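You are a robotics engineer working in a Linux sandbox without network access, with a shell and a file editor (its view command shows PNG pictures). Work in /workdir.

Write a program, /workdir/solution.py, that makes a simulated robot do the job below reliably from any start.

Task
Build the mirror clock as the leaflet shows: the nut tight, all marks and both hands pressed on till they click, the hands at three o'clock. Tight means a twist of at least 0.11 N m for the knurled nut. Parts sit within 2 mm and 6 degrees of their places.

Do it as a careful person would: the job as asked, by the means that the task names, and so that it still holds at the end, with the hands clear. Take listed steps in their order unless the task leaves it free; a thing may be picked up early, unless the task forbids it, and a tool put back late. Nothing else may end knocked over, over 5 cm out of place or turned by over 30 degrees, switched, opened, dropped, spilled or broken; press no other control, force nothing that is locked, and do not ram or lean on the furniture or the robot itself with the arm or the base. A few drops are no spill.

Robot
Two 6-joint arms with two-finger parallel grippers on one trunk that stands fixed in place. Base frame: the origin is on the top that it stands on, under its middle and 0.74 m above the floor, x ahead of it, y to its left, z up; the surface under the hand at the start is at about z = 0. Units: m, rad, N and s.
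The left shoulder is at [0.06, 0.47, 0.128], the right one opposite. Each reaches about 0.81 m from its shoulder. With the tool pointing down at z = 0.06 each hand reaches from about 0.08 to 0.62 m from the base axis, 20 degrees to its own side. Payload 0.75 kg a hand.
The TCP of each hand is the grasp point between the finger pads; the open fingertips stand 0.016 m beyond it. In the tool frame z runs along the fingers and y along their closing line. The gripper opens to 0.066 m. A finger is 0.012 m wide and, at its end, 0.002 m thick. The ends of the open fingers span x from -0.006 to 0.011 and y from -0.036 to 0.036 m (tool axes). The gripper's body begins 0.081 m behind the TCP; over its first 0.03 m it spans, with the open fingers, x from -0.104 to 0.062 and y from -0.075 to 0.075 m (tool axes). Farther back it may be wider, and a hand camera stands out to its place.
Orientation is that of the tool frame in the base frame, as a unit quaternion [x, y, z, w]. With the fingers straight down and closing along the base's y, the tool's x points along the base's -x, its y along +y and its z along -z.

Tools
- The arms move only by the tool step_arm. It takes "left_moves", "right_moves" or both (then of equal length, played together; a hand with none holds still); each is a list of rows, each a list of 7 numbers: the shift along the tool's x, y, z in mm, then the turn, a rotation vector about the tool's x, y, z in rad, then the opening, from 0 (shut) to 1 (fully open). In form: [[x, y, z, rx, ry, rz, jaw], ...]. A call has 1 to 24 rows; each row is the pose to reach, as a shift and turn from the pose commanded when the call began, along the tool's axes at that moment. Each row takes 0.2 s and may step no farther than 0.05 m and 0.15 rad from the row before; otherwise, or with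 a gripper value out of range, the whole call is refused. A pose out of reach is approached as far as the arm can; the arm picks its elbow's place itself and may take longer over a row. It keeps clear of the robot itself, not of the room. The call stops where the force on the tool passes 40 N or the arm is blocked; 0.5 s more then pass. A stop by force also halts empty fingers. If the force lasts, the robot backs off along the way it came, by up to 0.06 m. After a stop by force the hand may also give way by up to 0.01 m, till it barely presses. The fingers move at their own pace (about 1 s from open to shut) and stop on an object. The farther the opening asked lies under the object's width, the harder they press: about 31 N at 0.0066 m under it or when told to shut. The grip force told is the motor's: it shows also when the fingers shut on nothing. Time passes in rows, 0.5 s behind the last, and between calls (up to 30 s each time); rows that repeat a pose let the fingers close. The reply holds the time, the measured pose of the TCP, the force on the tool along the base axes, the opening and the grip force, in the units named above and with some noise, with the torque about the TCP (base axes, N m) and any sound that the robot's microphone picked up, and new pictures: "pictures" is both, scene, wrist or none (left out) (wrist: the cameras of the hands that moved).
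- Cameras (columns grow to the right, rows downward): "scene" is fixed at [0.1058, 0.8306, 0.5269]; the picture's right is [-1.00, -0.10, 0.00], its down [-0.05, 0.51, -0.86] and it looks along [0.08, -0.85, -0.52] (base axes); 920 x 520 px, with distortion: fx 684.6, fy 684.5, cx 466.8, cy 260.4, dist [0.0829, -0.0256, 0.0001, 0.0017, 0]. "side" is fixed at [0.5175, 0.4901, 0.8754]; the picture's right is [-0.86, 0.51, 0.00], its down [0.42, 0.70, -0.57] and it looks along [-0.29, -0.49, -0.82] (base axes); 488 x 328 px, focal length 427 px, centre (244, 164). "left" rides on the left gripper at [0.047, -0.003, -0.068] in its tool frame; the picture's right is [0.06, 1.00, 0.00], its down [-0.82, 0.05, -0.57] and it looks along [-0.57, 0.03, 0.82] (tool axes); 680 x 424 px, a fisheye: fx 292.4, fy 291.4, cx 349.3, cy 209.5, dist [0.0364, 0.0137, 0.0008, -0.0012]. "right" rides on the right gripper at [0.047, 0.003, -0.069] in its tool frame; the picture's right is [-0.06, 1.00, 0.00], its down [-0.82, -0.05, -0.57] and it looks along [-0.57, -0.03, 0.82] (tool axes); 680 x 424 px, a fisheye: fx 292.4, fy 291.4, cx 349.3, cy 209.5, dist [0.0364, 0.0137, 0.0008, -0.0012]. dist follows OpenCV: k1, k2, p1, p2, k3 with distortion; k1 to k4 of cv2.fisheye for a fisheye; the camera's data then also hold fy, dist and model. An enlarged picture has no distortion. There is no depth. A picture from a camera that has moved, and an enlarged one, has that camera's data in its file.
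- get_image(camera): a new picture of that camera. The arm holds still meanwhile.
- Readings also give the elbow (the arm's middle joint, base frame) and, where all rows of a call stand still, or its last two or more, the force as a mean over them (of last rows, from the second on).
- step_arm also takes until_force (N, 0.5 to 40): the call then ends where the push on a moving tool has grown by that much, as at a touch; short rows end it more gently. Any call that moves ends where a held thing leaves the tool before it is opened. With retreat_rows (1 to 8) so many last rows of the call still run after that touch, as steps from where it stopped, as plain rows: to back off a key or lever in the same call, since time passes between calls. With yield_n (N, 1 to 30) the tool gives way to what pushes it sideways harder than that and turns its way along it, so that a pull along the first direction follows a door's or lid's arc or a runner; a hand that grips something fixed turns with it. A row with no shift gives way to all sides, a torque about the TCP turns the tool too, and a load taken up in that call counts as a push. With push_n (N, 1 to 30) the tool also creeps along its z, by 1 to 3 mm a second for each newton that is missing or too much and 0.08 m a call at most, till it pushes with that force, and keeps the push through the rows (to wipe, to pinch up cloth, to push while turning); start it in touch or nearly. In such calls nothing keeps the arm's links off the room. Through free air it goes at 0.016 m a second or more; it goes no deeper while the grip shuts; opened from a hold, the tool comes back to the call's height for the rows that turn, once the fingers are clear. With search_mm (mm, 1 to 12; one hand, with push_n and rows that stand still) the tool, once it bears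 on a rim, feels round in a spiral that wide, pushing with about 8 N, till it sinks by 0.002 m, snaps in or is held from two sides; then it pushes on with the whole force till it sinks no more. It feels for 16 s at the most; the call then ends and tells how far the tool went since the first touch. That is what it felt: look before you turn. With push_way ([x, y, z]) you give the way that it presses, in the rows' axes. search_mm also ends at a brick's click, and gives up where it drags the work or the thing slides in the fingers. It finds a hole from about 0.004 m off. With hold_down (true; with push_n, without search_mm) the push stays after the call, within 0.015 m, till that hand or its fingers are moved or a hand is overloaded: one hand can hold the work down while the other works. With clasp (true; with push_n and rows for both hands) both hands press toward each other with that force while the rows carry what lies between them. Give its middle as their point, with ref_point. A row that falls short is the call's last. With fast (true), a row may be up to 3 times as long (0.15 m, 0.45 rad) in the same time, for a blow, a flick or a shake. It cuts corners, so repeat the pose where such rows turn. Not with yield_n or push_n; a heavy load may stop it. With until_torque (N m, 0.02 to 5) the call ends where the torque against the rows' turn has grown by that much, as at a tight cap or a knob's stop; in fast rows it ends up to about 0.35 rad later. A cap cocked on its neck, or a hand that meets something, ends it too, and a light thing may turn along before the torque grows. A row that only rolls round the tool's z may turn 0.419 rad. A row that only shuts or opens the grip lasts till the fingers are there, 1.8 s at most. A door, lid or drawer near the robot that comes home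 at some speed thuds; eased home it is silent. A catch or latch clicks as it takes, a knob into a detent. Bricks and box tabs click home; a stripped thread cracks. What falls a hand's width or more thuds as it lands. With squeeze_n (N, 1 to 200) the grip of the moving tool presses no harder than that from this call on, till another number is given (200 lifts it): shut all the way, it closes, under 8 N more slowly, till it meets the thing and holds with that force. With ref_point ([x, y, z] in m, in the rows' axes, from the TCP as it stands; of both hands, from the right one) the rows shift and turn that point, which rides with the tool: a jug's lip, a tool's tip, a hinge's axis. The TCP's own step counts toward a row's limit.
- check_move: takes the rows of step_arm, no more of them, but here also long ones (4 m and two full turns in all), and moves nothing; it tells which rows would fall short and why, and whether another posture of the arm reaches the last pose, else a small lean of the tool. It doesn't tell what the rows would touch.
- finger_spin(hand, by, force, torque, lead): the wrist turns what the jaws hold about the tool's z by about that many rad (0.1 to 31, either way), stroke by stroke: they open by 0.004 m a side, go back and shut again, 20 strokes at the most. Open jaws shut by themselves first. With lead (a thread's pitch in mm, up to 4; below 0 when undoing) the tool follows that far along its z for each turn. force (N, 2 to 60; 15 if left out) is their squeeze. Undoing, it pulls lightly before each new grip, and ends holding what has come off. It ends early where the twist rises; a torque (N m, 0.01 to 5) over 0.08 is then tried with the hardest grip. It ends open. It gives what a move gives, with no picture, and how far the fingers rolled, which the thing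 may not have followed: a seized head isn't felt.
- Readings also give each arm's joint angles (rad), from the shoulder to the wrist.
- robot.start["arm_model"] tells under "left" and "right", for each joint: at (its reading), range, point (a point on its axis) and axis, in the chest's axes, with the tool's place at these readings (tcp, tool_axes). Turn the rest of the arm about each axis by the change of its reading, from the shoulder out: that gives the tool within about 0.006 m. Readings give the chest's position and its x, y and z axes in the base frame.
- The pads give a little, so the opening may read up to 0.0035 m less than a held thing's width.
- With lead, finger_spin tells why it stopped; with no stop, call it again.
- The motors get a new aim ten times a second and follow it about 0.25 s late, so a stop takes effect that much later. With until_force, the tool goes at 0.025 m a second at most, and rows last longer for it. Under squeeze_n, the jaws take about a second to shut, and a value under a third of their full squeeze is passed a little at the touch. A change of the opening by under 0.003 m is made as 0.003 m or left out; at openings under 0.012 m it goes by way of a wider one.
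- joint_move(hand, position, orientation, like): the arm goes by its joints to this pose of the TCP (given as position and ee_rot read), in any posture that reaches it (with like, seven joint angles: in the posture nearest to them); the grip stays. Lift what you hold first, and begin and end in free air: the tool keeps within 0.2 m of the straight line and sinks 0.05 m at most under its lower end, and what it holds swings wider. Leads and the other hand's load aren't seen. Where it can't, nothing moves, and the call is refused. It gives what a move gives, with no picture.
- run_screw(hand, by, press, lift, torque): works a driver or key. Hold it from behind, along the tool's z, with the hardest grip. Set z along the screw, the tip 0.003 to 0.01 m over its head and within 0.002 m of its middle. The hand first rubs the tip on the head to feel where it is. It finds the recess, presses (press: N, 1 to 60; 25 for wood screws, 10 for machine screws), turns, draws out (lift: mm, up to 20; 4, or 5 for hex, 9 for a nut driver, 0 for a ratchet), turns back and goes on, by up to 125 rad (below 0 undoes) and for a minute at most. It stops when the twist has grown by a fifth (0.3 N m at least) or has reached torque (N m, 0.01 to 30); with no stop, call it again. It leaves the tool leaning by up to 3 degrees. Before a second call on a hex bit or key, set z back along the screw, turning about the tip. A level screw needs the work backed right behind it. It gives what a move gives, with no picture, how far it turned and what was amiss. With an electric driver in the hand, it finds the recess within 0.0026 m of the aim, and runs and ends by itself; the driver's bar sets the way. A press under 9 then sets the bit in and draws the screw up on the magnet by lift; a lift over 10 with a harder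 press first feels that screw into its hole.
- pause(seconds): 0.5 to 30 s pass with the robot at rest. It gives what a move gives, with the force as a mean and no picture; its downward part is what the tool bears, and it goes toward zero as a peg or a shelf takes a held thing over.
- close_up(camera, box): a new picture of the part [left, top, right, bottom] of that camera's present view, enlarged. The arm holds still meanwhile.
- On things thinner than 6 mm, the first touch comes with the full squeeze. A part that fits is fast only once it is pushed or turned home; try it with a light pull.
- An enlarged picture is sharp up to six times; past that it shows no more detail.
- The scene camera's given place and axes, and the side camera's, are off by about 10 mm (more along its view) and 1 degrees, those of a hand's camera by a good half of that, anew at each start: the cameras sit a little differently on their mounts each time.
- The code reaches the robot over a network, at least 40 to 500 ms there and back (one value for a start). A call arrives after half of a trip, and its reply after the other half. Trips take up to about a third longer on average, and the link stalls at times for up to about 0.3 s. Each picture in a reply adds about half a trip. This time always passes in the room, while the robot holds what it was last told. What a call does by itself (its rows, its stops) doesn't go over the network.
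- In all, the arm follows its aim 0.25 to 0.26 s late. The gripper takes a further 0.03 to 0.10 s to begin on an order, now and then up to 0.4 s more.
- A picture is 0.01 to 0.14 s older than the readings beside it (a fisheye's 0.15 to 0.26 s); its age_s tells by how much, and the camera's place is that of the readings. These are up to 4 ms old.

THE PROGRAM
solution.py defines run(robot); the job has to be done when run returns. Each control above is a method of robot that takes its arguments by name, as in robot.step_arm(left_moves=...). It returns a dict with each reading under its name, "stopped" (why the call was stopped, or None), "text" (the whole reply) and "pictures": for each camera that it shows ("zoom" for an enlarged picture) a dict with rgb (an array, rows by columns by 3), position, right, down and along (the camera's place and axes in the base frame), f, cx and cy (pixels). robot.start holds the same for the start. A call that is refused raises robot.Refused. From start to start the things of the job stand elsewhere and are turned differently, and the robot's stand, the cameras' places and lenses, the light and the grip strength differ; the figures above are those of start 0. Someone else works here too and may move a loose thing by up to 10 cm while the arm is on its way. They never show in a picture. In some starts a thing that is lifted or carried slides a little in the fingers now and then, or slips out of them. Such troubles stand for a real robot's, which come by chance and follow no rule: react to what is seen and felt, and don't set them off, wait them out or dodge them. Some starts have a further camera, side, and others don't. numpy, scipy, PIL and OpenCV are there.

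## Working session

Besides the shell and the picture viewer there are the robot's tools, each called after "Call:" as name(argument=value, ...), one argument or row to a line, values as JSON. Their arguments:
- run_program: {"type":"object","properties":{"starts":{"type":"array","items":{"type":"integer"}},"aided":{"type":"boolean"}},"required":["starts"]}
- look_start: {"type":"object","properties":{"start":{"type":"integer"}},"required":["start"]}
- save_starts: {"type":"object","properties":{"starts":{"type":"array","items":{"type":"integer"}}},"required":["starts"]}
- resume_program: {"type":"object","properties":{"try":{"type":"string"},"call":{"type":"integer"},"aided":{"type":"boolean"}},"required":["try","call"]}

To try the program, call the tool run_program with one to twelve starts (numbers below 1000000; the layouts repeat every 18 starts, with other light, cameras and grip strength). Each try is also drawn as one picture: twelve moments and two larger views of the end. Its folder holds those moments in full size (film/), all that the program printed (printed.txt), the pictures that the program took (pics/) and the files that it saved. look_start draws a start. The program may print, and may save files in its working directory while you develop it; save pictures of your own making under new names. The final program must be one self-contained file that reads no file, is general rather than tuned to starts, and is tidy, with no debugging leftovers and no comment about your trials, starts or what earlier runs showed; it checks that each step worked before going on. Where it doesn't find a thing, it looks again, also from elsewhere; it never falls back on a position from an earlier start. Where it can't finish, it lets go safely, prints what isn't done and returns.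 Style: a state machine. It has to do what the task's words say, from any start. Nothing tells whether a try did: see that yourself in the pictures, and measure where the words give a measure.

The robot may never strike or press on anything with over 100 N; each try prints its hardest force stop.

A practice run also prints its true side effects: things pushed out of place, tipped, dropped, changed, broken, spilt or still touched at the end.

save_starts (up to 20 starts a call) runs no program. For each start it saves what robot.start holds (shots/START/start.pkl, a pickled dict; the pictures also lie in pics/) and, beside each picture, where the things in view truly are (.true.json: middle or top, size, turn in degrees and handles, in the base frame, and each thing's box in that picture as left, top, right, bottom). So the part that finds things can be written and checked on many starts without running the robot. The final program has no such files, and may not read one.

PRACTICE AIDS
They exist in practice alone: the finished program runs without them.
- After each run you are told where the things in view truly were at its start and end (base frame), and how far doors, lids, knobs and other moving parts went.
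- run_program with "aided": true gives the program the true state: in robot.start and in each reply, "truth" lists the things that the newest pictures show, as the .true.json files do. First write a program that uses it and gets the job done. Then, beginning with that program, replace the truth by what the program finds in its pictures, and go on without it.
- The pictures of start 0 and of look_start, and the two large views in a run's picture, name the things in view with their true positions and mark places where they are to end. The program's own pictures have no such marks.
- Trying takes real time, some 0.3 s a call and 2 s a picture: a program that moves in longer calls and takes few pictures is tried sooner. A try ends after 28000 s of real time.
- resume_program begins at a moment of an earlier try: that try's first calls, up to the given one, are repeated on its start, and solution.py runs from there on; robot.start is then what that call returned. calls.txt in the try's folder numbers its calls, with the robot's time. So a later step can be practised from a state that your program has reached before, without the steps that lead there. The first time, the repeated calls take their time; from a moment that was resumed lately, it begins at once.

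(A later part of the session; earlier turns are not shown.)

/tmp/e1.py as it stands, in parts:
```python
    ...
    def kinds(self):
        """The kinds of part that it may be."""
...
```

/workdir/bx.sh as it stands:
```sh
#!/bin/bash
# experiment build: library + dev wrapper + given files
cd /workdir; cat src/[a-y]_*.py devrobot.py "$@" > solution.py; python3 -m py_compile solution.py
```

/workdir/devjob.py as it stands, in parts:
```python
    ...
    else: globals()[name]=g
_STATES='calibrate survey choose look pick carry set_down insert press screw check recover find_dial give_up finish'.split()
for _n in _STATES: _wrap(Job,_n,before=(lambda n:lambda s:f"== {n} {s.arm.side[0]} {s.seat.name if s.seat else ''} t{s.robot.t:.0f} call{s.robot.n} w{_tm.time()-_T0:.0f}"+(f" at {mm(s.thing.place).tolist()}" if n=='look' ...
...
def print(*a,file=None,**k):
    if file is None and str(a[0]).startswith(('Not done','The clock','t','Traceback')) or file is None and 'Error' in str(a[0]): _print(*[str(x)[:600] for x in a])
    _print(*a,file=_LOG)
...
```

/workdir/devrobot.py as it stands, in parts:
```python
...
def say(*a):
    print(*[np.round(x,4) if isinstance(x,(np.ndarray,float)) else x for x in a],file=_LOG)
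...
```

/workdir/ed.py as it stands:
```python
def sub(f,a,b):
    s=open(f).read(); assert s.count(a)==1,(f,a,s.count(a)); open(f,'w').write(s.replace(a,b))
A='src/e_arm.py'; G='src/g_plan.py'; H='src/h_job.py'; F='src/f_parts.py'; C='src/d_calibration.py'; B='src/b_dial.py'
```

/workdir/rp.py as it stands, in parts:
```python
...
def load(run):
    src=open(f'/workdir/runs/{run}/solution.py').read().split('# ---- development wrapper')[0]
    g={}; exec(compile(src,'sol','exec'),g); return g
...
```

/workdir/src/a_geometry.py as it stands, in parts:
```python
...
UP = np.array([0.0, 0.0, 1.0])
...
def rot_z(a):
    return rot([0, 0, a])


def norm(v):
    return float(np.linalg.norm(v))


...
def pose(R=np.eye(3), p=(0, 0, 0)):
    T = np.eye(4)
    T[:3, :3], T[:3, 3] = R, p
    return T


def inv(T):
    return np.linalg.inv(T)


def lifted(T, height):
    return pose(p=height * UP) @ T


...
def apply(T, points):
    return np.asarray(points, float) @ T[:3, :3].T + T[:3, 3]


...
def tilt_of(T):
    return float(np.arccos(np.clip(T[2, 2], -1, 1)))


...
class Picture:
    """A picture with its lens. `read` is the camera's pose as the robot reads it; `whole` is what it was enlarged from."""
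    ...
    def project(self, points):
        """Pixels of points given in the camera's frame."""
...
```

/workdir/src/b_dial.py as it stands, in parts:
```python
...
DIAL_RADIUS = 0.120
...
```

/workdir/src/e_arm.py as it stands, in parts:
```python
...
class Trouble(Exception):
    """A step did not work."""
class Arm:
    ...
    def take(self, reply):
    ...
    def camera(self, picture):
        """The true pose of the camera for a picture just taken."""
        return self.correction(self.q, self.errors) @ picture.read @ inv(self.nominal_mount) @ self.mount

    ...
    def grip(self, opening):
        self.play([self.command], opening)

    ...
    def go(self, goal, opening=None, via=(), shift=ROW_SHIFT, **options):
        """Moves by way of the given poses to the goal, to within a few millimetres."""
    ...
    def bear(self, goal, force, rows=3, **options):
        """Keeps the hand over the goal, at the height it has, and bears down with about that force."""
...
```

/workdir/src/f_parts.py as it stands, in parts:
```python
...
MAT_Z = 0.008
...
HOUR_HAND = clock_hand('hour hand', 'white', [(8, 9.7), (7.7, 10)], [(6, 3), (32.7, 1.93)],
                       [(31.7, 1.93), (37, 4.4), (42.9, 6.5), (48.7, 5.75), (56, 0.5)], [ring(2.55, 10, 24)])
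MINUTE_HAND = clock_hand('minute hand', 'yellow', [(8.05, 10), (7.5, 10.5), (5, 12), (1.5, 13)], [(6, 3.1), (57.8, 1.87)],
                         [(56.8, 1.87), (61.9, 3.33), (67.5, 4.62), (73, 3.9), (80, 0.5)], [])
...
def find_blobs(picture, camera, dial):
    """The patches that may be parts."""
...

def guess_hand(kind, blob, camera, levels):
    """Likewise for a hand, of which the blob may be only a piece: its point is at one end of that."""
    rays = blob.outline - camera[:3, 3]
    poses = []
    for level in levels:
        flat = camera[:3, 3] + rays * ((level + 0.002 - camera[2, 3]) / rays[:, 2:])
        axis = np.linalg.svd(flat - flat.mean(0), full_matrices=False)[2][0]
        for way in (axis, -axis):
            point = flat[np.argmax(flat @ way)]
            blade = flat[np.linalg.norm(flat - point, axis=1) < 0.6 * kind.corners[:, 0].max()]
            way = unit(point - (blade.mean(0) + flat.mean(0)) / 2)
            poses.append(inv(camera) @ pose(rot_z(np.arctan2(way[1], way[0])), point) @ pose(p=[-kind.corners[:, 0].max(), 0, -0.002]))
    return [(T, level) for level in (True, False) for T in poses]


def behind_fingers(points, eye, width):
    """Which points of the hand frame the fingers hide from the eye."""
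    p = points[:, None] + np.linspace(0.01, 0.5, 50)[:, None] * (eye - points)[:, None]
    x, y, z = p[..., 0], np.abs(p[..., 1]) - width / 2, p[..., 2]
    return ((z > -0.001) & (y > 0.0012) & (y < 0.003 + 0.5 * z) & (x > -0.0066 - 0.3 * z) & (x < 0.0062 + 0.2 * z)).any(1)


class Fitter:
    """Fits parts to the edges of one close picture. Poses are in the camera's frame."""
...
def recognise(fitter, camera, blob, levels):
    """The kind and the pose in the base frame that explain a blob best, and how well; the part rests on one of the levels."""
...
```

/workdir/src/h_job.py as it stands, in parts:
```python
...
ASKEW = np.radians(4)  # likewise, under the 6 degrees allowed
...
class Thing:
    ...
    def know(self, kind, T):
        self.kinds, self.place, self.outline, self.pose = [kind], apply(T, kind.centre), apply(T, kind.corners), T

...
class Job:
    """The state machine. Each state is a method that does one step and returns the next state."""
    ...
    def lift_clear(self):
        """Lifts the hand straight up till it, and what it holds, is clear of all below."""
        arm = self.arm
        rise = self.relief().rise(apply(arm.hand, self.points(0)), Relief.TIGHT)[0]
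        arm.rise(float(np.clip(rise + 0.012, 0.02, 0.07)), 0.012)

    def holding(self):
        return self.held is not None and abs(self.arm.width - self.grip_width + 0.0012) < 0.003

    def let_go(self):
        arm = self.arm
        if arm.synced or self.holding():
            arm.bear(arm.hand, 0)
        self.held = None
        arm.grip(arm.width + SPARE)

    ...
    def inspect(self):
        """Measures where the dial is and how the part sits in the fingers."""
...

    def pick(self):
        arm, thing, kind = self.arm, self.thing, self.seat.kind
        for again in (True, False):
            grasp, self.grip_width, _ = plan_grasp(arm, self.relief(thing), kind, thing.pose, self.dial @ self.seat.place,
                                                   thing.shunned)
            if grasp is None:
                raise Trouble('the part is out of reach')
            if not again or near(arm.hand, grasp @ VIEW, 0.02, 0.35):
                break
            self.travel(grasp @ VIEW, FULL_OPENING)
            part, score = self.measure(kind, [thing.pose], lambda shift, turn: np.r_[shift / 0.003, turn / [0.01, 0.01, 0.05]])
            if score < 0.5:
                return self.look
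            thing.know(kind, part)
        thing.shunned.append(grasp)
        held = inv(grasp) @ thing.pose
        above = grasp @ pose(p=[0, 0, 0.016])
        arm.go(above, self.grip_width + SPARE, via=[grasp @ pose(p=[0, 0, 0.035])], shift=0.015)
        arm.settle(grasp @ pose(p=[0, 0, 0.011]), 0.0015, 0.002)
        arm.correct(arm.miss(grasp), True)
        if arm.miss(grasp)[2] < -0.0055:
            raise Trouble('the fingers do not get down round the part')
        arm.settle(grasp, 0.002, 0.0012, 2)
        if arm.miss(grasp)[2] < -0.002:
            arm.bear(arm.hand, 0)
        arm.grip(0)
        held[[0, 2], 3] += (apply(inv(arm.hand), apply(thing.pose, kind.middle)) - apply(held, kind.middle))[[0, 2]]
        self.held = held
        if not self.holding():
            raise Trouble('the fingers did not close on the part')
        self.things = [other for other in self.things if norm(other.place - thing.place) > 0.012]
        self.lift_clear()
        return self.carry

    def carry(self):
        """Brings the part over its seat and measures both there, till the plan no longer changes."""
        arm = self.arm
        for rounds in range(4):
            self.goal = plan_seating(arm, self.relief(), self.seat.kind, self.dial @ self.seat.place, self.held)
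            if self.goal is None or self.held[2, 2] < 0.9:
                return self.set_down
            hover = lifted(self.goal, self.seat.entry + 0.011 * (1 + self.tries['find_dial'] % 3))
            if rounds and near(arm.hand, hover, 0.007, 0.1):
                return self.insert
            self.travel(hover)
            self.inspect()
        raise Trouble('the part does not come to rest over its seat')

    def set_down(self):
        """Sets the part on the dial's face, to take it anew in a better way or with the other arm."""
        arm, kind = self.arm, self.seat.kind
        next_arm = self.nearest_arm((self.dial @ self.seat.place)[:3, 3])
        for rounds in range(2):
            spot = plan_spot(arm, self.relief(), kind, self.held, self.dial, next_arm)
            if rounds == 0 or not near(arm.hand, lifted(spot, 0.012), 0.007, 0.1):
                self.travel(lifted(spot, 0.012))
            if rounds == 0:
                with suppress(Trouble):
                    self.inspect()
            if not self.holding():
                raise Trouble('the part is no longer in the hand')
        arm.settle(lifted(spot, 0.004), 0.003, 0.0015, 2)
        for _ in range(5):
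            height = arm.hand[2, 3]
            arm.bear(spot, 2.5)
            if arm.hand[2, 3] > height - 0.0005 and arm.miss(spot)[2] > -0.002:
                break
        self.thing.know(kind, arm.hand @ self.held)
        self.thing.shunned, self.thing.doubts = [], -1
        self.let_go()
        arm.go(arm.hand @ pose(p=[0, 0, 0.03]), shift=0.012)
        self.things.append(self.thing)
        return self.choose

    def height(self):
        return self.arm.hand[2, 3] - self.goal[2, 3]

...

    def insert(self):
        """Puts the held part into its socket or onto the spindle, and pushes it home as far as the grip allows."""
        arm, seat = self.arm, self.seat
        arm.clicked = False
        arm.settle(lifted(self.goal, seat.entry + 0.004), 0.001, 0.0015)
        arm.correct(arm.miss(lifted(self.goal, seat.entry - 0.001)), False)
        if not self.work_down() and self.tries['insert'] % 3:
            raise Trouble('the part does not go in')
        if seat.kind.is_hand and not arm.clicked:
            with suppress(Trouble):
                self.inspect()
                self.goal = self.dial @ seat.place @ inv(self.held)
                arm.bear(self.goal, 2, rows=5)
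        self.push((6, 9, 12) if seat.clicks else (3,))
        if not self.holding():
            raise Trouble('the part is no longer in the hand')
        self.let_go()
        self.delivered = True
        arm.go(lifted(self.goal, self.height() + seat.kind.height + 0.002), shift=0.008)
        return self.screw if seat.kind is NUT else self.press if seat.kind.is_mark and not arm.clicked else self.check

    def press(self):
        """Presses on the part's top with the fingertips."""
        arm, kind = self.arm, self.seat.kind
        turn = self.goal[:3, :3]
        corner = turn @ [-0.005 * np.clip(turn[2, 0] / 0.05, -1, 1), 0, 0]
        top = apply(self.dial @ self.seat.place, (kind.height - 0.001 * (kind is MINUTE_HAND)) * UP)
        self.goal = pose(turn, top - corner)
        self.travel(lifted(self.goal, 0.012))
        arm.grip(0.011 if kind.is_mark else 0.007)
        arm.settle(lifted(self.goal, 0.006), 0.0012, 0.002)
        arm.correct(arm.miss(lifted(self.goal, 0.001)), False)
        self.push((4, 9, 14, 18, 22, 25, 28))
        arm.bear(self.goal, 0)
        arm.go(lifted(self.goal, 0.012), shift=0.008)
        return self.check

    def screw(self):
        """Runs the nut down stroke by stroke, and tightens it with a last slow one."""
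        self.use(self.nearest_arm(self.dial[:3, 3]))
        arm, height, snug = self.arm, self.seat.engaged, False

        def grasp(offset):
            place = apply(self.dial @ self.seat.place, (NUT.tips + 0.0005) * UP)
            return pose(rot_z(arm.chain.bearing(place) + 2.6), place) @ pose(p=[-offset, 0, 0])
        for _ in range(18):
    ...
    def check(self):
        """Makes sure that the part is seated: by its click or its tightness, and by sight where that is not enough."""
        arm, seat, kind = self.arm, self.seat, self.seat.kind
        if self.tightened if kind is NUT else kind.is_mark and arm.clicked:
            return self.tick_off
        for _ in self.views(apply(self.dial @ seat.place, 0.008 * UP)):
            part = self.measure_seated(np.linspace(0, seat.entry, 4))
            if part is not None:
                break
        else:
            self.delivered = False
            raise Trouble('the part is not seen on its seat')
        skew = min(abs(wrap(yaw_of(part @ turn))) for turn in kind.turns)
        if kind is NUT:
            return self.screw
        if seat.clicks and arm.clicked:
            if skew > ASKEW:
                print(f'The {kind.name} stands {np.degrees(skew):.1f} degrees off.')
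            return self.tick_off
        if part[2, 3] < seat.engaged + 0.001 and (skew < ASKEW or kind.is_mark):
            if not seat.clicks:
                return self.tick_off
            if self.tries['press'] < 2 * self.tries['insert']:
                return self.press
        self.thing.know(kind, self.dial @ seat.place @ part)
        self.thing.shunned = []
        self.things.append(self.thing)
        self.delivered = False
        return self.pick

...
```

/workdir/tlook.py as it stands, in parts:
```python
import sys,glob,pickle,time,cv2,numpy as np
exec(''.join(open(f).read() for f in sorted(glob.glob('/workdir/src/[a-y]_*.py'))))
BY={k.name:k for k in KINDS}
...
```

```bash
cd /workdir && (OMP_NUM_THREADS=1 python3 caplook.py 013_start{18,19,20,21,22,23} > /tmp/c1.txt 2>&1 &) ; OMP_NUM_THREADS=1 timeout 500 python3 caplook.py 013_start{25,26,29,31,32,34} 2>&1 | grep '^01'; sleep 20; grep '^01' /tmp/c1.txt
cat > thand.py <<'E'
import sys,glob,pickle,time,cv2,numpy as np
exec(''.join(open(f).read() for f in sorted(glob.glob('/workdir/src/[a-y]_*.py'))))
def pic(d,whole=None): return Picture(dict(d,rgb=cv2.imread(d['file'])[:,:,::-1]),whole)
def P(T): return None if T is None else f"z{T[2,3]*1000:.0f}t{np.degrees(tilt_of(T)):.0f}"
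for fn in sorted(glob.glob('my/looks_*.pkl'))[int(sys.argv[1])::2]:
    for l in pickle.load(open(fn,'rb')):
        if not any('hand' in k for k in l['kinds']): continue
        w=pic(l['whole']); z=pic(l['zoom'],w); dial=l['dial']
        def at(bl): return sorted((b for b in bl if b.uncut and b.colour==l['colour'] and norm(b.place-l['place'])<0.03),key=lambda b:norm(b.place-l['place']))[:1]
        clues=[('z',b) for b in at(find_blobs(z,l['cam'],dial))]+[('w',b) for b in at(find_blobs(w,l['camw'],dial))]
        f=Fitter(z,l['mount'],l['width']); res=[]; t=time.time()
        for tag,b in clues:
            ond=norm((b.place-dial[:3,3])[:2])<DIAL_RADIUS and b.place[2]>0.025
            r=recognise(f,l['cam'],b,dial[2,3]-np.array([0,.005]) if ond else np.array([MAT_Z,0])); res.append(f"{tag} {r[2]:.2f} {P(r[1])}")
        o=l['old']
        if res or o: print(fn[9:-4].replace('_start','/'),l['n'],l['colour'][0],'old',o and f"{o[2]:.2f} {P(o[1])}",'|',*res,flush=True)
E
(OMP_NUM_THREADS=1 python3 thand.py 0 > /tmp/c2.txt 2>&1 &) ; OMP_NUM_THREADS=1 python3 thand.py 1; sleep 15; cat /tmp/c2.txt
```

```text
013_start25 0 2.8712306022644043
013_start26 0 1.1244087219238281
013_start29 0 2.7034623622894287
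013_start31 0 27.4771511554718
013_start32 0 2.5469963550567627
013_start34 0 2.8487963676452637
013_start18 0 1.1782102584838867
013_start19 0 2.6214356422424316
013_start20 0 2.73380446434021
013_start21 0 3.004709243774414
013_start22 0 2.998298168182373
013_start23 0 3.072521448135376
016/19 691 w old 0.42 z11t17 | z 0.91 z9t0
016/19 695 w old 0.41 z5t10 | z 0.88 z9t0
016/19 700 w old 0.54 z2t0 | z 0.92 z9t0 w 0.92 z9t0
016/19 705 w old 0.43 z1t0 | z 0.62 z8t4 w 0.62 z8t4
016/19 710 w old 0.91 z9t0 | z 0.91 z9t0 w 0.91 z9t0
016/19 778 y old 0.91 z9t0 | z 0.91 z9t0 w 0.91 z9t0
016/25 675 w old 0.94 z10t0 | z 0.94 z10t0 w 0.94 z10t0
016/25 711 y old 0.93 z9t0 | z 0.93 z9t0 w 0.93 z9t0
016/27 625 w old 0.90 z9t0 | z 0.90 z9t0 w 0.90 z9t0
016/27 678 y old 0.93 z9t0 | z 0.93 z9t0 w 0.93 z9t0
016/32 687 w old 0.91 z10t0 | z 0.91 z10t0 w 0.91 z10t0
016/32 727 y old 0.90 z9t0 | z 0.90 z9t0 w 0.90 z9t0
016/18 693 w old 0.87 z10t0 | z 0.87 z10t0 w 0.87 z10t0
016/18 745 y old 0.90 z9t0 | z 0.90 z9t0 w 0.90 z9t0
016/24 759 w old 0.87 z9t0 | z 0.87 z9t0 w 0.87 z9t0
016/24 797 y old 0.87 z11t0 | z 0.35 z10t0 w 0.87 z11t0
016/26 672 w old 0.91 z9t0 | z 0.91 z9t0 w 0.91 z9t0
016/26 708 y old 0.95 z9t0 | z 0.95 z9t0 w 0.95 z9t0
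016/29 868 w old 0.88 z10t0 | z 0.88 z10t0 w 0.88 z10t0
016/29 897 w old None | z 0.86 z38t0
016/29 901 w old None | z 0.78 z37t0
016/29 911 w old None | z 0.88 z38t0
016/29 915 w old None | z 0.25 z34t25
016/29 925 w old None | z 0.89 z38t0 w 0.89 z38t0
016/29 929 w old None | z 0.25 z34t25
016/29 939 w old None | z 0.87 z38t0 w 0.87 z38t0
016/29 943 w old None | z 0.24 z34t25
016/29 953 w old None | z 0.87 z38t0
016/29 957 w old None | z 0.78 z37t0
016/34 746 w old 0.90 z8t0 | z 0.90 z8t0 w 0.90 z8t0
016/34 788 y old 0.90 z8t0 | z 0.90 z8t0 w 0.90 z8t0
```

```bash
cd /workdir && cat > /tmp/v.py <<'E'
import sys,glob,pickle,time,cv2,numpy as np
exec(''.join(open(f).read() for f in sorted(glob.glob('/workdir/src/[a-y]_*.py'))))
def pic(d,whole=None): return Picture(dict(d,rgb=cv2.imread(d['file'])[:,:,::-1]),whole)
ims=[]
for run,n in [(29,915),(24,797),(19,705),(29,901)]:
    l=[l for l in pickle.load(open(f'my/looks_016_start{run}.pkl','rb')) if l['n']==n][0]
    w=pic(l['whole']); z=pic(l['zoom'],w); im=z.rgb[:,:,::-1].copy()
    for b in find_blobs(z,l['cam'],l['dial']):
        cv2.polylines(im,[b.contour.astype(np.int32)],True,(255,0,255),1)
        k=b.kinds[-1]
        if k.is_hand:
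          for T,_ in guess_hand(k,b,l['cam'],[0.036 if run==29 else 0.008])[:2]:
            for s in k.solids: cv2.polylines(im,[cv2.convexHull(z.project(apply(T,s)).astype(np.int32))],True,(0,255,0),1)
    ims.append(cv2.resize(im,(400,400)))
cv2.imwrite('my/v.png',np.hstack(ims))
E
python3 /tmp/v.py
```

```text
(no output)
```

View /workdir/my/v.png

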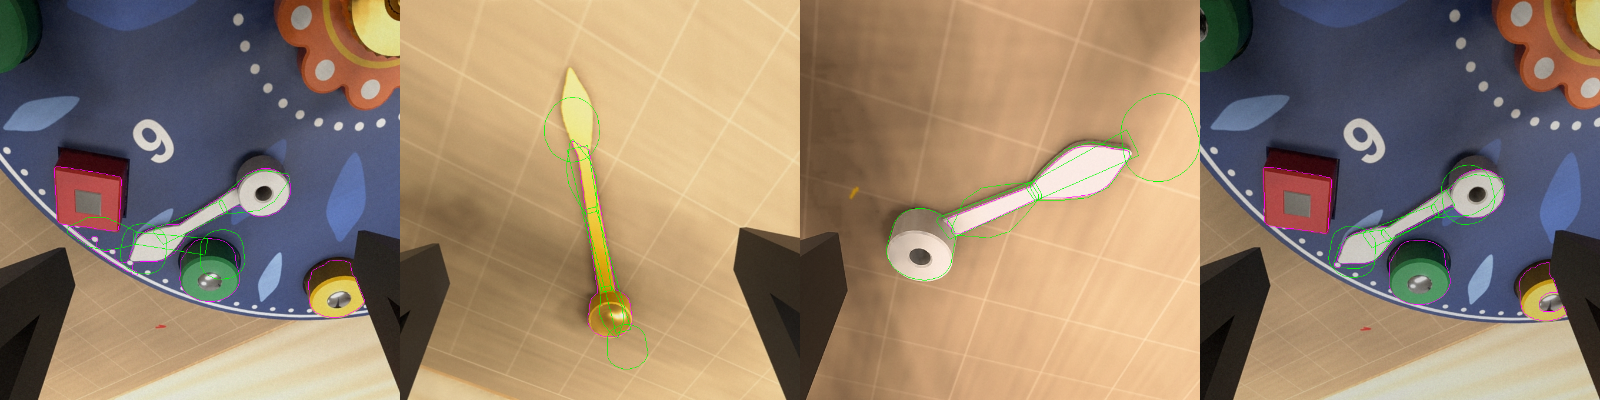

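```bash
cd /workdir && python3 - <<'E'
from ed import *
s=open(F).read(); a=s.index('def guess_hand'); b=s.index('def behind_fingers')
s=s[:a]+'''def guess_hand(kind, blob, camera, levels):
    """Likewise for a hand, of which the blob may be only a piece: its point or its hub is at one end of that."""
    rays = blob.outline - camera[:3, 3]
    poses = []
    for level in levels:
        for end in ([kind.corners[:, 0].max(), 0, 0.002], [kind.corners[:, 0].min(), 0, 0.005]):
            flat = camera[:3, 3] + rays * ((level + end[2] - camera[2, 3]) / rays[:, 2:])
            axis = np.linalg.svd(flat - flat.mean(0), full_matrices=False)[2][0]
            for along in (flat @ axis, -flat @ axis):
                point = flat[along > along.max() - 0.001].mean(0)
                way = (point - flat.mean(0)) * end[0]
                poses.append(inv(camera) @ pose(rot_z(np.arctan2(way[1], way[0])), point) @ inv(pose(p=end)))
    return [(T, True) for T in poses] + [(T, False) for T in poses[:4]]


'''+s[b:]
open(F,'w').write(s)
E
(OMP_NUM_THREADS=1 python3 thand.py 0 > /tmp/c2.txt 2>&1 &) ; OMP_NUM_THREADS=1 python3 thand.py 1 | cut -c5-; sleep 15; cut -c5- /tmp/c2.txt
```

```text
19 691 w old 0.42 z11t17 | z 0.91 z9t0
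19 695 w old 0.41 z5t10 | z 0.88 z9t0
19 700 w old 0.54 z2t0 | z 0.92 z9t0 w 0.92 z9t0
19 705 w old 0.43 z1t0 | z 0.62 z8t4 w 0.62 z8t4
19 710 w old 0.91 z9t0 | z 0.91 z9t0 w 0.91 z9t0
19 778 y old 0.91 z9t0 | z 0.91 z9t0 w 0.91 z9t0
25 675 w old 0.94 z10t0 | z 0.94 z10t0 w 0.94 z10t0
25 711 y old 0.93 z9t0 | z 0.93 z9t0 w 0.93 z9t0
27 625 w old 0.90 z9t0 | z 0.90 z9t0 w 0.90 z9t0
27 678 y old 0.93 z9t0 | z 0.93 z9t0 w 0.93 z9t0
32 687 w old 0.91 z10t0 | z 0.91 z10t0 w 0.91 z10t0
32 727 y old 0.90 z9t0 | z 0.90 z9t0 w 0.90 z9t0
18 693 w old 0.87 z10t0 | z 0.87 z10t0 w 0.87 z10t0
18 745 y old 0.90 z9t0 | z 0.90 z9t0 w 0.90 z9t0
24 759 w old 0.87 z9t0 | z 0.87 z9t0 w 0.87 z9t0
24 797 y old 0.87 z11t0 | z 0.87 z11t0 w 0.86 z11t0
26 672 w old 0.91 z9t0 | z 0.91 z9t0 w 0.91 z9t0
26 708 y old 0.95 z9t0 | z 0.95 z9t0 w 0.95 z9t0
29 868 w old 0.88 z10t0 | z 0.88 z10t0 w 0.88 z10t0
29 897 w old None | z 0.86 z38t0
29 901 w old None | z 0.80 z37t0
29 911 w old None | z 0.88 z38t0
29 915 w old None | z 0.77 z37t0
29 925 w old None | z 0.89 z38t0 w 0.89 z38t0
29 929 w old None | z 0.78 z37t0
29 939 w old None | z 0.87 z38t0 w 0.87 z38t0
29 943 w old None | z 0.77 z37t0
29 953 w old None | z 0.87 z38t0
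29 957 w old None | z 0.78 z37t0
34 746 w old 0.90 z8t0 | z 0.90 z8t0 w 0.90 z8t0
34 788 y old 0.90 z8t0 | z 0.90 z8t0 w 0.90 z8t0
```

```bash
cd /workdir && python3 - <<'E'
from ed import *
sub(H,'''    def pick(self):
        arm, thing, kind = self.arm, self.thing, self.seat.kind
''','''    def take(self):
        """Closes the fingers on the chosen thing. Tells whether that still lay where it was seen."""
        arm, thing, kind = self.arm, self.thing, self.seat.kind
''')
sub(H,"""            if score < 0.5:
                return self.look
""","""            if score < 0.5:
                return False
""")
sub(H,"""            raise Trouble('the fingers did not close on the part')
        self.things = [other for other in self.things if norm(other.place - thing.place) > 0.012]
        self.lift_clear()
        return self.carry
""","""            raise Trouble('the fingers did not close on the part')
        return True

    def pick(self):
        if not self.take():
            return self.look
        self.things = [other for other in self.things if norm(other.place - self.thing.place) > 0.012]
        self.lift_clear()
        return self.carry
""")
sub(H,'''    def insert(self):''','''    def true_up(self):
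        """Turns the held part, which is on its seat, to the way that it should point."""
        self.inspect()
        self.goal = self.dial @ self.seat.place @ inv(self.held)
        self.arm.bear(self.goal, 2, rows=5)

    def leave(self):
        """Leaves the held part on its seat."""
        self.let_go()
        self.delivered = True
        self.arm.go(lifted(self.goal, self.height() + self.seat.kind.height + 0.002), shift=0.008)

    def insert(self):''')
sub(H,"""                self.inspect()
                self.goal = self.dial @ seat.place @ inv(self.held)
                arm.bear(self.goal, 2, rows=5)
        self.push""","""                self.true_up()
        self.push""")
sub(H,"""        self.let_go()
        self.delivered = True
        arm.go(lifted(self.goal, self.height() + seat.kind.height + 0.002), shift=0.008)
""","""        self.leave()
""")
sub(H,'''    def screw(self):''','''    def adjust(self):
        """Sets a hand that has clicked home askew."""
        if self.take():
            self.true_up()
            self.leave()
        return self.check

    def screw(self):''')
sub(H,"""        if seat.clicks and arm.clicked:
            if skew > ASKEW:
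                print(f'The {kind.name} stands {np.degrees(skew):.1f} degrees off.')
            return self.tick_off
        if part""","""        self.thing.know(kind, self.dial @ seat.place @ part)
        self.thing.shunned = []
        if seat.clicks and arm.clicked:
            return self.adjust if skew > ASKEW else self.tick_off
        if part""")
sub(H,"""        self.thing.know(kind, self.dial @ seat.place @ part)
        self.thing.shunned = []
        self.things.append(self.thing)
""","""        self.things.append(self.thing)
""")
sub(H,"(kind.height - 0.001 * (kind is MINUTE_HAND)) * UP","kind.height * UP")
sub(H,"arm.grip(0.011 if kind.is_mark else 0.007)","arm.grip(0.011 if kind.is_mark else 0.008 if kind is HOUR_HAND else 0.001)")
E
sed -i "s/insert press screw/insert press adjust screw/" devjob.py
cat > x_hands.py <<'E'
ONLY=lambda s:s.kind.is_hand
LIMIT=560
_push=Job.push
def _push2(s,forces): _push(s,(3,) if len(forces)==3 else forces)
Job.push=_push2
_tick=Job.tick_off
_step=[0]
def tick_off(s):
    if s.seat.kind is MINUTE_HAND:
        _step[0]+=1; s.tries.clear(); say('XX step',_step[0])
        if _step[0] in (1,2):
            s.seat.place=s.seat.place@pose(rot_z(0.17 if _step[0]==1 else -0.17))
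            s.tries['adjust']=9
            return s.adjust
        if _step[0] in (3,4):
            s.take(); s.lift_clear(); say('XX pulled',s.holding())
            s.delivered=False
            return s.carry
    return _tick(s)
Job.tick_off=tick_off
E
./bx.sh devjob.py x_hands.py && python3 tplan.py 2>&1 | tail -20
```

```text
0 [297.  -7.] OK 7 l:r9:4t23 r:g2:23>down21 r:g4:23>down21
1 [204.  -6.] OK 20 l:g10:37>down21
2 [254. -14.] OK 14 l:r6:7t23 r:y1:50>down101
3 [244. -13.] OK 18 l:r6:3t17 r:y1:4t21
4 [319. -65.] OK 13 l:r9:4t15 l:r6:10t23 r:r12:25>down33 l:y11:2t17 l:ho:7t17
5 [331.  35.] OK 9 l:r12:11t21 l:g10:19>down17 r:nu:6t19
6 [303. -60.] OK 13 
7 [257.  -0.] OK 17 r:r12:4t21 r:y1:30>down31 r:mi:7t17
8 [298.  41.] OK 13 r:r3:9t17 r:y1:3t16 l:g10:45>down90
9 [310.  38.] OK 12 l:g10:4t23 r:mi:9t11
10 [266.  -4.] OK 17 
11 [ 307. -106.] OK 12 l:r6:12t23 r:y1:54>down90 r:g2:42>down90 l:ro:12>down11 r:nu:5t20 r:ho:8t11
12 [196. -11.] OK 24 r:y1:2t17
13 [301. -51.] OK 6 
14 [320.  38.] OK 9 r:y1:23>down27 l:g10:4t23
15 [263. -19.] OK 12 
16 [255.   3.] OK 16 l:r9:28>down21
17 [261.  -9.] OK 15 
6.107249736785889
```

Call:
run_program(
  starts=[24,26,29,32,34,19,31,23],
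)

```text
start 24: the program ran to its end; ended at 366 s after 284 calls; force stops 0; side effects: none; picture: runs/017_start24/film.png
truly, at the start (base frame, m): centre rosette middle [0.368, 0.317, 0.005], turned -2.0 degrees; yellow round mark middle [0.272, -0.292, 0.016], turned -73.0 degrees; green round mark middle [0.29, -0.343, 0.016], turned 90.0 degrees; red diamond mark middle [0.335, -0.262, 0.016], turned -24.0 degrees; green round mark middle [0.193, -0.239, 0.016], turned 61.0 degrees; yellow round mark middle [0.203, -0.372, 0.016], turned 21.0 degrees; red diamond mark middle [0.199, -0.314, 0.016], turned 66.0 degrees; yellow round mark middle [0.272, 0.112, 0.016], turned 29.0 degrees; green round mark middle [0.27, 0.17, 0.016], turned 46.0 degrees; red diamond mark middle [0.27, 0.23, 0.016], turned 63.0 degrees; green round mark middle [0.186, 0.342, 0.008], turned 118.0 degrees; yellow round mark middle [0.041, 0.123, 0.008], turned 36.0 degrees; red diamond mark middle [0.204, 0.149, 0.016], turned 91.0 degrees; knurled nut middle [0.335, -0.33, 0.013], turned -90.0 degrees; hour hand middle [0.378, 0.137, 0.013], turned 6.0 degrees; minute hand middle [0.41, -0.257, 0.015], turned 126.0 degrees
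truly, at the end (base frame, m): centre rosette middle [0.368, 0.317, 0.005], turned -2.0 degrees; yellow round mark middle [0.272, -0.292, 0.016], turned -73.0 degrees; green round mark middle [0.29, -0.343, 0.016], turned 90.0 degrees; red diamond mark middle [0.335, -0.262, 0.016], turned -24.0 degrees; green round mark middle [0.193, -0.239, 0.016], turned 61.0 degrees; yellow round mark middle [0.203, -0.372, 0.016], turned 21.0 degrees; red diamond mark middle [0.199, -0.314, 0.016], turned 66.0 degrees; yellow round mark middle [0.272, 0.112, 0.016], turned 29.0 degrees; green round mark middle [0.27, 0.17, 0.016], turned 46.0 degrees; red diamond mark middle [0.27, 0.23, 0.016], turned 63.0 degrees; green round mark middle [0.186, 0.342, 0.008], turned 118.0 degrees; yellow round mark middle [0.041, 0.123, 0.008], turned 36.0 degrees; red diamond mark middle [0.204, 0.149, 0.016], turned 91.0 degrees; knurled nut middle [0.335, -0.33, 0.013], turned -90.0 degrees; hour hand middle [0.307, -0.08, 0.062], turned -88.0 degrees; minute hand middle [0.342, -0.054, 0.073], turned -86.0 degrees
Not done: minute hand
t366 calls 284 pics 78

start 26: the program ran to its end; ended at 269 s after 184 calls; force stops 0; side effects: none; picture: runs/017_start26/film.png
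truly, at the start (base frame, m): centre rosette middle [0.431, 0.294, 0.013], turned -27.0 degrees; yellow round mark middle [0.272, -0.192, 0.016], turned -73.0 degrees; green round mark middle [0.231, -0.281, 0.016], turned 12.0 degrees; red diamond mark middle [0.343, -0.122, 0.016], turned -179.0 degrees; green round mark middle [0.19, -0.106, 0.016], turned -157.0 degrees; yellow round mark middle [0.165, -0.303, 0.012], turned 156.0 degrees; red diamond mark middle [0.163, -0.151, 0.012], turned 29.0 degrees; yellow round mark middle [0.272, 0.187, 0.016], turned 98.0 degrees; green round mark middle [0.267, 0.291, 0.016], turned -32.0 degrees; red diamond mark middle [0.276, 0.359, 0.016], turned -77.0 degrees; green round mark middle [0.156, 0.375, 0.011], turned -87.0 degrees; yellow round mark middle [0.2, 0.293, 0.016], turned -13.0 degrees; red diamond mark middle [0.065, 0.154, 0.008], turned 163.0 degrees; knurled nut middle [0.313, -0.256, 0.013], turned 106.0 degrees; hour hand middle [0.335, 0.225, 0.013], turned -1.0 degrees; minute hand middle [0.389, -0.141, 0.015], turned -1.0 degrees
truly, at the end (base frame, m): centre rosette middle [0.431, 0.294, 0.013], turned -27.0 degrees; yellow round mark middle [0.272, -0.192, 0.016], turned -73.0 degrees; green round mark middle [0.231, -0.281, 0.016], turned 12.0 degrees; red diamond mark middle [0.343, -0.122, 0.016], turned -179.0 degrees; green round mark middle [0.19, -0.106, 0.016], turned -157.0 degrees; yellow round mark middle [0.165, -0.303, 0.012], turned 156.0 degrees; red diamond mark middle [0.163, -0.151, 0.012], turned 29.0 degrees; yellow round mark middle [0.272, 0.187, 0.016], turned 98.0 degrees; green round mark middle [0.267, 0.291, 0.016], turned -32.0 degrees; red diamond mark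 middle [0.276, 0.359, 0.016], turned -77.0 degrees; green round mark middle [0.156, 0.375, 0.011], turned -87.0 degrees; yellow round mark middle [0.2, 0.293, 0.016], turned -13.0 degrees; red diamond mark middle [0.065, 0.154, 0.008], turned 163.0 degrees; knurled nut middle [0.313, -0.256, 0.013], turned 106.0 degrees; hour hand middle [0.308, 0.017, 0.062], turned -90.0 degrees; minute hand middle [0.389, -0.141, 0.015], turned -1.0 degrees
Not done: minute hand
t269 calls 184 pics 56

start 29: the program ran to its end; ended at 312 s after 249 calls; force stops 0; side effects: none; picture: runs/017_start29/film.png
truly, at the start (base frame, m): centre rosette middle [0.427, 0.195, 0.013], turned -176.0 degrees; yellow round mark middle [0.272, -0.342, 0.016], turned -73.0 degrees; green round mark middle [0.232, -0.467, 0.011], turned 177.0 degrees; red diamond mark middle [0.348, -0.274, 0.016], turned -6.0 degrees; green round mark middle [0.213, -0.27, 0.016], turned 97.0 degrees; yellow round mark middle [0.177, -0.466, 0.011], turned -173.0 degrees; red diamond mark middle [0.215, -0.34, 0.016], turned 12.0 degrees; yellow round mark middle [0.272, 0.062, 0.016], turned 29.0 degrees; green round mark middle [0.27, 0.12, 0.016], turned 46.0 degrees; red diamond mark middle [0.27, 0.18, 0.016], turned 63.0 degrees; green round mark middle [0.218, 0.205, 0.016], turned 152.0 degrees; yellow round mark middle [0.115, 0.109, 0.008], turned 101.0 degrees; red diamond mark middle [0.164, 0.095, 0.012], turned -160.0 degrees; knurled nut middle [0.333, -0.454, 0.011], turned -72.0 degrees; hour hand middle [0.325, 0.081, 0.013], turned 117.0 degrees; minute hand middle [0.396, -0.335, 0.015], turned -170.0 degrees
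truly, at the end (base frame, m): centre rosette middle [0.427, 0.195, 0.013], turned -176.0 degrees; yellow round mark middle [0.272, -0.342, 0.016], turned -73.0 degrees; green round mark middle [0.232, -0.467, 0.011], turned 177.0 degrees; red diamond mark middle [0.348, -0.274, 0.016], turned -6.0 degrees; green round mark middle [0.213, -0.27, 0.016], turned 97.0 degrees; yellow round mark middle [0.177, -0.466, 0.011], turned -173.0 degrees; red diamond mark middle [0.215, -0.34, 0.016], turned 12.0 degrees; yellow round mark middle [0.272, 0.062, 0.016], turned 29.0 degrees; green round mark middle [0.27, 0.12, 0.016], turned 46.0 degrees; red diamond mark middle [0.27, 0.18, 0.016], turned 63.0 degrees; green round mark middle [0.218, 0.205, 0.016], turned 152.0 degrees; yellow round mark middle [0.115, 0.109, 0.008], turned 101.0 degrees; red diamond mark middle [0.164, 0.095, 0.012], turned -160.0 degrees; knurled nut middle [0.333, -0.454, 0.011], turned -72.0 degrees; hour hand middle [0.307, -0.138, 0.062], turned -88.0 degrees; minute hand middle [0.342, -0.113, 0.073], turned -88.0 degrees
Not done: minute hand
t312 calls 249 pics 70

start 32: the program ran to its end; ended at 267 s after 185 calls; force stops 0; side effects: none; picture: runs/017_start32/film.png
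truly, at the start (base frame, m): centre rosette middle [0.437, 0.287, 0.013], turned -27.0 degrees; yellow round mark middle [0.272, -0.192, 0.016], turned -73.0 degrees; green round mark middle [0.269, -0.279, 0.016], turned 116.0 degrees; red diamond mark middle [0.32, -0.132, 0.016], turned -39.0 degrees; green round mark middle [0.224, -0.118, 0.016], turned -105.0 degrees; yellow round mark middle [0.162, -0.266, 0.011], turned 90.0 degrees; red diamond mark middle [0.215, -0.19, 0.016], turned 12.0 degrees; yellow round mark middle [0.254, 0.227, 0.016], turned 161.0 degrees; green round mark middle [0.27, 0.27, 0.016], turned 46.0 degrees; red diamond mark middle [0.274, 0.379, 0.016], turned -125.0 degrees; green round mark middle [0.204, 0.444, 0.008], turned 9.0 degrees; yellow round mark middle [0.136, 0.219, 0.008], turned 27.0 degrees; red diamond mark middle [0.203, 0.199, 0.016], turned -100.0 degrees; knurled nut middle [0.355, -0.271, 0.013], turned 104.0 degrees; hour hand middle [0.358, 0.24, 0.013], turned 70.0 degrees; minute hand middle [0.422, -0.137, 0.015], turned 48.0 degrees
truly, at the end (base frame, m): centre rosette middle [0.437, 0.287, 0.013], turned -27.0 degrees; yellow round mark middle [0.272, -0.192, 0.016], turned -73.0 degrees; green round mark middle [0.269, -0.279, 0.016], turned 116.0 degrees; red diamond mark middle [0.32, -0.132, 0.016], turned -39.0 degrees; green round mark middle [0.224, -0.118, 0.016], turned -105.0 degrees; yellow round mark middle [0.162, -0.266, 0.011], turned 90.0 degrees; red diamond mark middle [0.215, -0.19, 0.016], turned 12.0 degrees; yellow round mark middle [0.254, 0.227, 0.016], turned 161.0 degrees; green round mark middle [0.27, 0.27, 0.016], turned 46.0 degrees; red diamond mark middle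 [0.274, 0.379, 0.016], turned -125.0 degrees; green round mark middle [0.204, 0.444, 0.008], turned 9.0 degrees; yellow round mark middle [0.136, 0.219, 0.008], turned 27.0 degrees; red diamond mark middle [0.203, 0.199, 0.016], turned -100.0 degrees; knurled nut middle [0.355, -0.271, 0.013], turned 104.0 degrees; hour hand middle [0.308, 0.016, 0.062], turned -90.0 degrees; minute hand middle [0.422, -0.137, 0.015], turned 48.0 degrees
Not done: minute hand
t267 calls 185 pics 56

start 34: the program ran to its end; ended at 371 s after 303 calls; force stops 0; side effects: none; picture: runs/017_start34/film.png
truly, at the start (base frame, m): centre rosette middle [0.399, 0.217, 0.013], turned 97.0 degrees; yellow round mark middle [0.22, -0.204, 0.016], turned 18.0 degrees; green round mark middle [0.192, -0.306, 0.016], turned -130.0 degrees; red diamond mark middle [0.286, -0.177, 0.016], turned 71.0 degrees; green round mark middle [0.163, -0.164, 0.016], turned 7.0 degrees; yellow round mark middle [0.145, -0.291, 0.016], turned 123.0 degrees; red diamond mark middle [0.132, -0.215, 0.016], turned 40.0 degrees; yellow round mark middle [0.222, 0.162, 0.016], turned 29.0 degrees; green round mark middle [0.22, 0.22, 0.016], turned 46.0 degrees; red diamond mark middle [0.185, 0.351, 0.01], turned 3.0 degrees; green round mark middle [0.054, 0.232, 0.008], turned 148.0 degrees; yellow round mark middle [0.162, 0.222, 0.016], turned 97.0 degrees; red diamond mark middle [0.042, 0.124, 0.008], turned 72.0 degrees; knurled nut middle [0.263, -0.257, 0.013], turned 14.0 degrees; hour hand middle [0.328, 0.198, 0.013], turned 99.0 degrees; minute hand middle [0.346, -0.235, 0.015], turned -170.0 degrees
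truly, at the end (base frame, m): centre rosette middle [0.399, 0.217, 0.013], turned 97.0 degrees; yellow round mark middle [0.22, -0.204, 0.016], turned 18.0 degrees; green round mark middle [0.192, -0.306, 0.016], turned -130.0 degrees; red diamond mark middle [0.286, -0.177, 0.016], turned 71.0 degrees; green round mark middle [0.163, -0.164, 0.016], turned 7.0 degrees; yellow round mark middle [0.145, -0.291, 0.016], turned 123.0 degrees; red diamond mark middle [0.132, -0.215, 0.016], turned 40.0 degrees; yellow round mark middle [0.222, 0.162, 0.016], turned 29.0 degrees; green round mark middle [0.22, 0.22, 0.016], turned 46.0 degrees; red diamond mark middle [0.185, 0.351, 0.01], turned 3.0 degrees; green round mark middle [0.054, 0.232, 0.008], turned 148.0 degrees; yellow round mark middle [0.162, 0.222, 0.016], turned 97.0 degrees; red diamond mark middle [0.042, 0.124, 0.008], turned 72.0 degrees; knurled nut middle [0.263, -0.257, 0.013], turned 13.0 degrees; hour hand middle [0.257, -0.036, 0.062], turned -88.0 degrees; minute hand middle [0.292, -0.012, 0.073], turned -89.0 degrees
Not done: minute hand
t371 calls 303 pics 78

start 19: the program ran to its end; ended at 288 s after 218 calls; force stops 0; side effects: none; picture: runs/017_start19/film.png
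truly, at the start (base frame, m): centre rosette middle [0.285, 0.342, 0.011], turned 59.0 degrees; yellow round mark middle [0.165, -0.214, 0.016], turned 111.0 degrees; green round mark middle [0.193, -0.264, 0.016], turned -115.0 degrees; red diamond mark middle [0.22, -0.182, 0.016], turned -39.0 degrees; green round mark middle [0.118, -0.18, 0.016], turned -22.0 degrees; yellow round mark middle [0.121, -0.271, 0.016], turned 161.0 degrees; red diamond mark middle [0.11, -0.225, 0.016], turned -14.0 degrees; yellow round mark middle [0.172, 0.162, 0.016], turned 29.0 degrees; green round mark middle [0.17, 0.22, 0.016], turned 46.0 degrees; red diamond mark middle [0.173, 0.297, 0.016], turned -23.0 degrees; green round mark middle [0.067, 0.326, 0.012], turned -46.0 degrees; yellow round mark middle [0.093, 0.249, 0.016], turned 129.0 degrees; red diamond mark middle [0.084, 0.155, 0.016], turned -171.0 degrees; knurled nut middle [0.229, -0.348, 0.013], turned 86.0 degrees; hour hand middle [0.293, 0.155, 0.013], turned -135.0 degrees; minute hand middle [0.308, -0.191, 0.015], turned -147.0 degrees
truly, at the end (base frame, m): centre rosette middle [0.285, 0.342, 0.011], turned 59.0 degrees; yellow round mark middle [0.165, -0.214, 0.016], turned 111.0 degrees; green round mark middle [0.193, -0.264, 0.016], turned -115.0 degrees; red diamond mark middle [0.22, -0.182, 0.016], turned -39.0 degrees; green round mark middle [0.118, -0.18, 0.016], turned -22.0 degrees; yellow round mark middle [0.121, -0.271, 0.016], turned 161.0 degrees; red diamond mark middle [0.11, -0.225, 0.016], turned -14.0 degrees; yellow round mark middle [0.172, 0.162, 0.016], turned 29.0 degrees; green round mark middle [0.17, 0.22, 0.016], turned 46.0 degrees; red diamond mark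 middle [0.173, 0.297, 0.016], turned -23.0 degrees; green round mark middle [0.067, 0.326, 0.012], turned -46.0 degrees; yellow round mark middle [0.093, 0.249, 0.016], turned 129.0 degrees; red diamond mark middle [0.084, 0.155, 0.016], turned -171.0 degrees; knurled nut middle [0.229, -0.348, 0.013], turned 86.0 degrees; hour hand middle [0.208, -0.031, 0.062], turned -89.0 degrees; minute hand middle [0.244, -0.005, 0.073], turned -87.0 degrees
Not done: minute hand
t288 calls 218 pics 58

start 31: the program ran to its end; ended at 368 s after 228 calls; force stops 0; side effects: none; picture: runs/017_start31/film.png
truly, at the start (base frame, m): centre rosette middle [0.421, 0.207, 0.013], turned 165.0 degrees; yellow round mark middle [0.271, -0.256, 0.016], turned -11.0 degrees; green round mark middle [0.283, -0.323, 0.016], turned -78.0 degrees; red diamond mark middle [0.341, -0.215, 0.016], turned 94.0 degrees; green round mark middle [0.218, -0.23, 0.016], turned -22.0 degrees; yellow round mark middle [0.232, -0.317, 0.016], turned -38.0 degrees; red diamond mark middle [0.167, -0.277, 0.013], turned 5.0 degrees; yellow round mark middle [0.272, 0.112, 0.016], turned 29.0 degrees; green round mark middle [0.252, 0.182, 0.016], turned -79.0 degrees; red diamond mark middle [0.275, 0.262, 0.016], turned 175.0 degrees; green round mark middle [0.211, 0.216, 0.016], turned -8.0 degrees; yellow round mark middle [0.086, 0.149, 0.008], turned -173.0 degrees; red diamond mark middle [0.158, 0.054, 0.008], turned -105.0 degrees; knurled nut middle [0.348, -0.293, 0.013], turned 54.0 degrees; hour hand middle [0.41, 0.12, 0.013], turned -42.0 degrees; minute hand middle [0.396, -0.285, 0.015], turned -170.0 degrees
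truly, at the end (base frame, m): centre rosette middle [0.421, 0.207, 0.013], turned 165.0 degrees; yellow round mark middle [0.271, -0.256, 0.016], turned -11.0 degrees; green round mark middle [0.283, -0.323, 0.016], turned -78.0 degrees; red diamond mark middle [0.341, -0.215, 0.016], turned 94.0 degrees; green round mark middle [0.218, -0.23, 0.016], turned -22.0 degrees; yellow round mark middle [0.232, -0.317, 0.016], turned -38.0 degrees; red diamond mark middle [0.167, -0.277, 0.013], turned 5.0 degrees; yellow round mark middle [0.272, 0.112, 0.016], turned 29.0 degrees; green round mark middle [0.252, 0.182, 0.016], turned -79.0 degrees; red diamond mark middle [0.275, 0.262, 0.016], turned 175.0 degrees; green round mark middle [0.211, 0.216, 0.016], turned -8.0 degrees; yellow round mark middle [0.086, 0.149, 0.008], turned -173.0 degrees; red diamond mark middle [0.158, 0.054, 0.008], turned -105.0 degrees; knurled nut middle [0.348, -0.293, 0.013], turned 54.0 degrees; hour hand middle [0.307, -0.082, 0.062], turned -91.0 degrees; minute hand middle [0.343, -0.058, 0.073], turned -90.0 degrees
Not done: minute hand
t367 calls 228 pics 64

start 23: the program ran to its end; ended at 322 s after 201 calls; force stops 0; side effects: none; picture: runs/017_start23/film.png
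truly, at the start (base frame, m): centre rosette middle [0.352, 0.383, 0.012], turned -26.0 degrees; yellow round mark middle [0.272, -0.192, 0.016], turned -73.0 degrees; green round mark middle [0.271, -0.244, 0.016], turned -137.0 degrees; red diamond mark middle [0.339, -0.174, 0.016], turned -97.0 degrees; green round mark middle [0.196, -0.13, 0.016], turned 65.0 degrees; yellow round mark middle [0.205, -0.286, 0.016], turned 0.0 degrees; red diamond mark middle [0.215, -0.19, 0.016], turned 12.0 degrees; yellow round mark middle [0.284, 0.189, 0.016], turned -7.0 degrees; green round mark middle [0.29, 0.253, 0.016], turned 34.0 degrees; red diamond mark middle [0.28, 0.334, 0.016], turned -4.0 degrees; green round mark middle [0.165, 0.358, 0.012], turned -150.0 degrees; yellow round mark middle [0.121, 0.293, 0.008], turned -74.0 degrees; red diamond mark middle [0.164, 0.21, 0.011], turned -48.0 degrees; knurled nut middle [0.32, -0.308, 0.009], turned 164.0 degrees; hour hand middle [0.385, 0.239, 0.013], turned 89.0 degrees; minute hand middle [0.415, -0.163, 0.015], turned -161.0 degrees
truly, at the end (base frame, m): centre rosette middle [0.352, 0.383, 0.012], turned -26.0 degrees; yellow round mark middle [0.272, -0.192, 0.016], turned -73.0 degrees; green round mark middle [0.271, -0.244, 0.016], turned -137.0 degrees; red diamond mark middle [0.339, -0.174, 0.016], turned -97.0 degrees; green round mark middle [0.196, -0.13, 0.016], turned 65.0 degrees; yellow round mark middle [0.205, -0.286, 0.016], turned 0.0 degrees; red diamond mark middle [0.215, -0.19, 0.016], turned 12.0 degrees; yellow round mark middle [0.284, 0.189, 0.016], turned -7.0 degrees; green round mark middle [0.29, 0.253, 0.016], turned 34.0 degrees; red diamond mark middle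 [0.28, 0.334, 0.016], turned -4.0 degrees; green round mark middle [0.165, 0.358, 0.012], turned -150.0 degrees; yellow round mark middle [0.121, 0.293, 0.008], turned -74.0 degrees; red diamond mark middle [0.164, 0.21, 0.011], turned -48.0 degrees; knurled nut middle [0.32, -0.308, 0.009], turned 164.0 degrees; hour hand middle [0.308, 0.017, 0.062], turned -90.0 degrees; minute hand middle [0.415, -0.163, 0.015], turned -161.0 degrees
Not done: minute hand
t322 calls 201 pics 58
```

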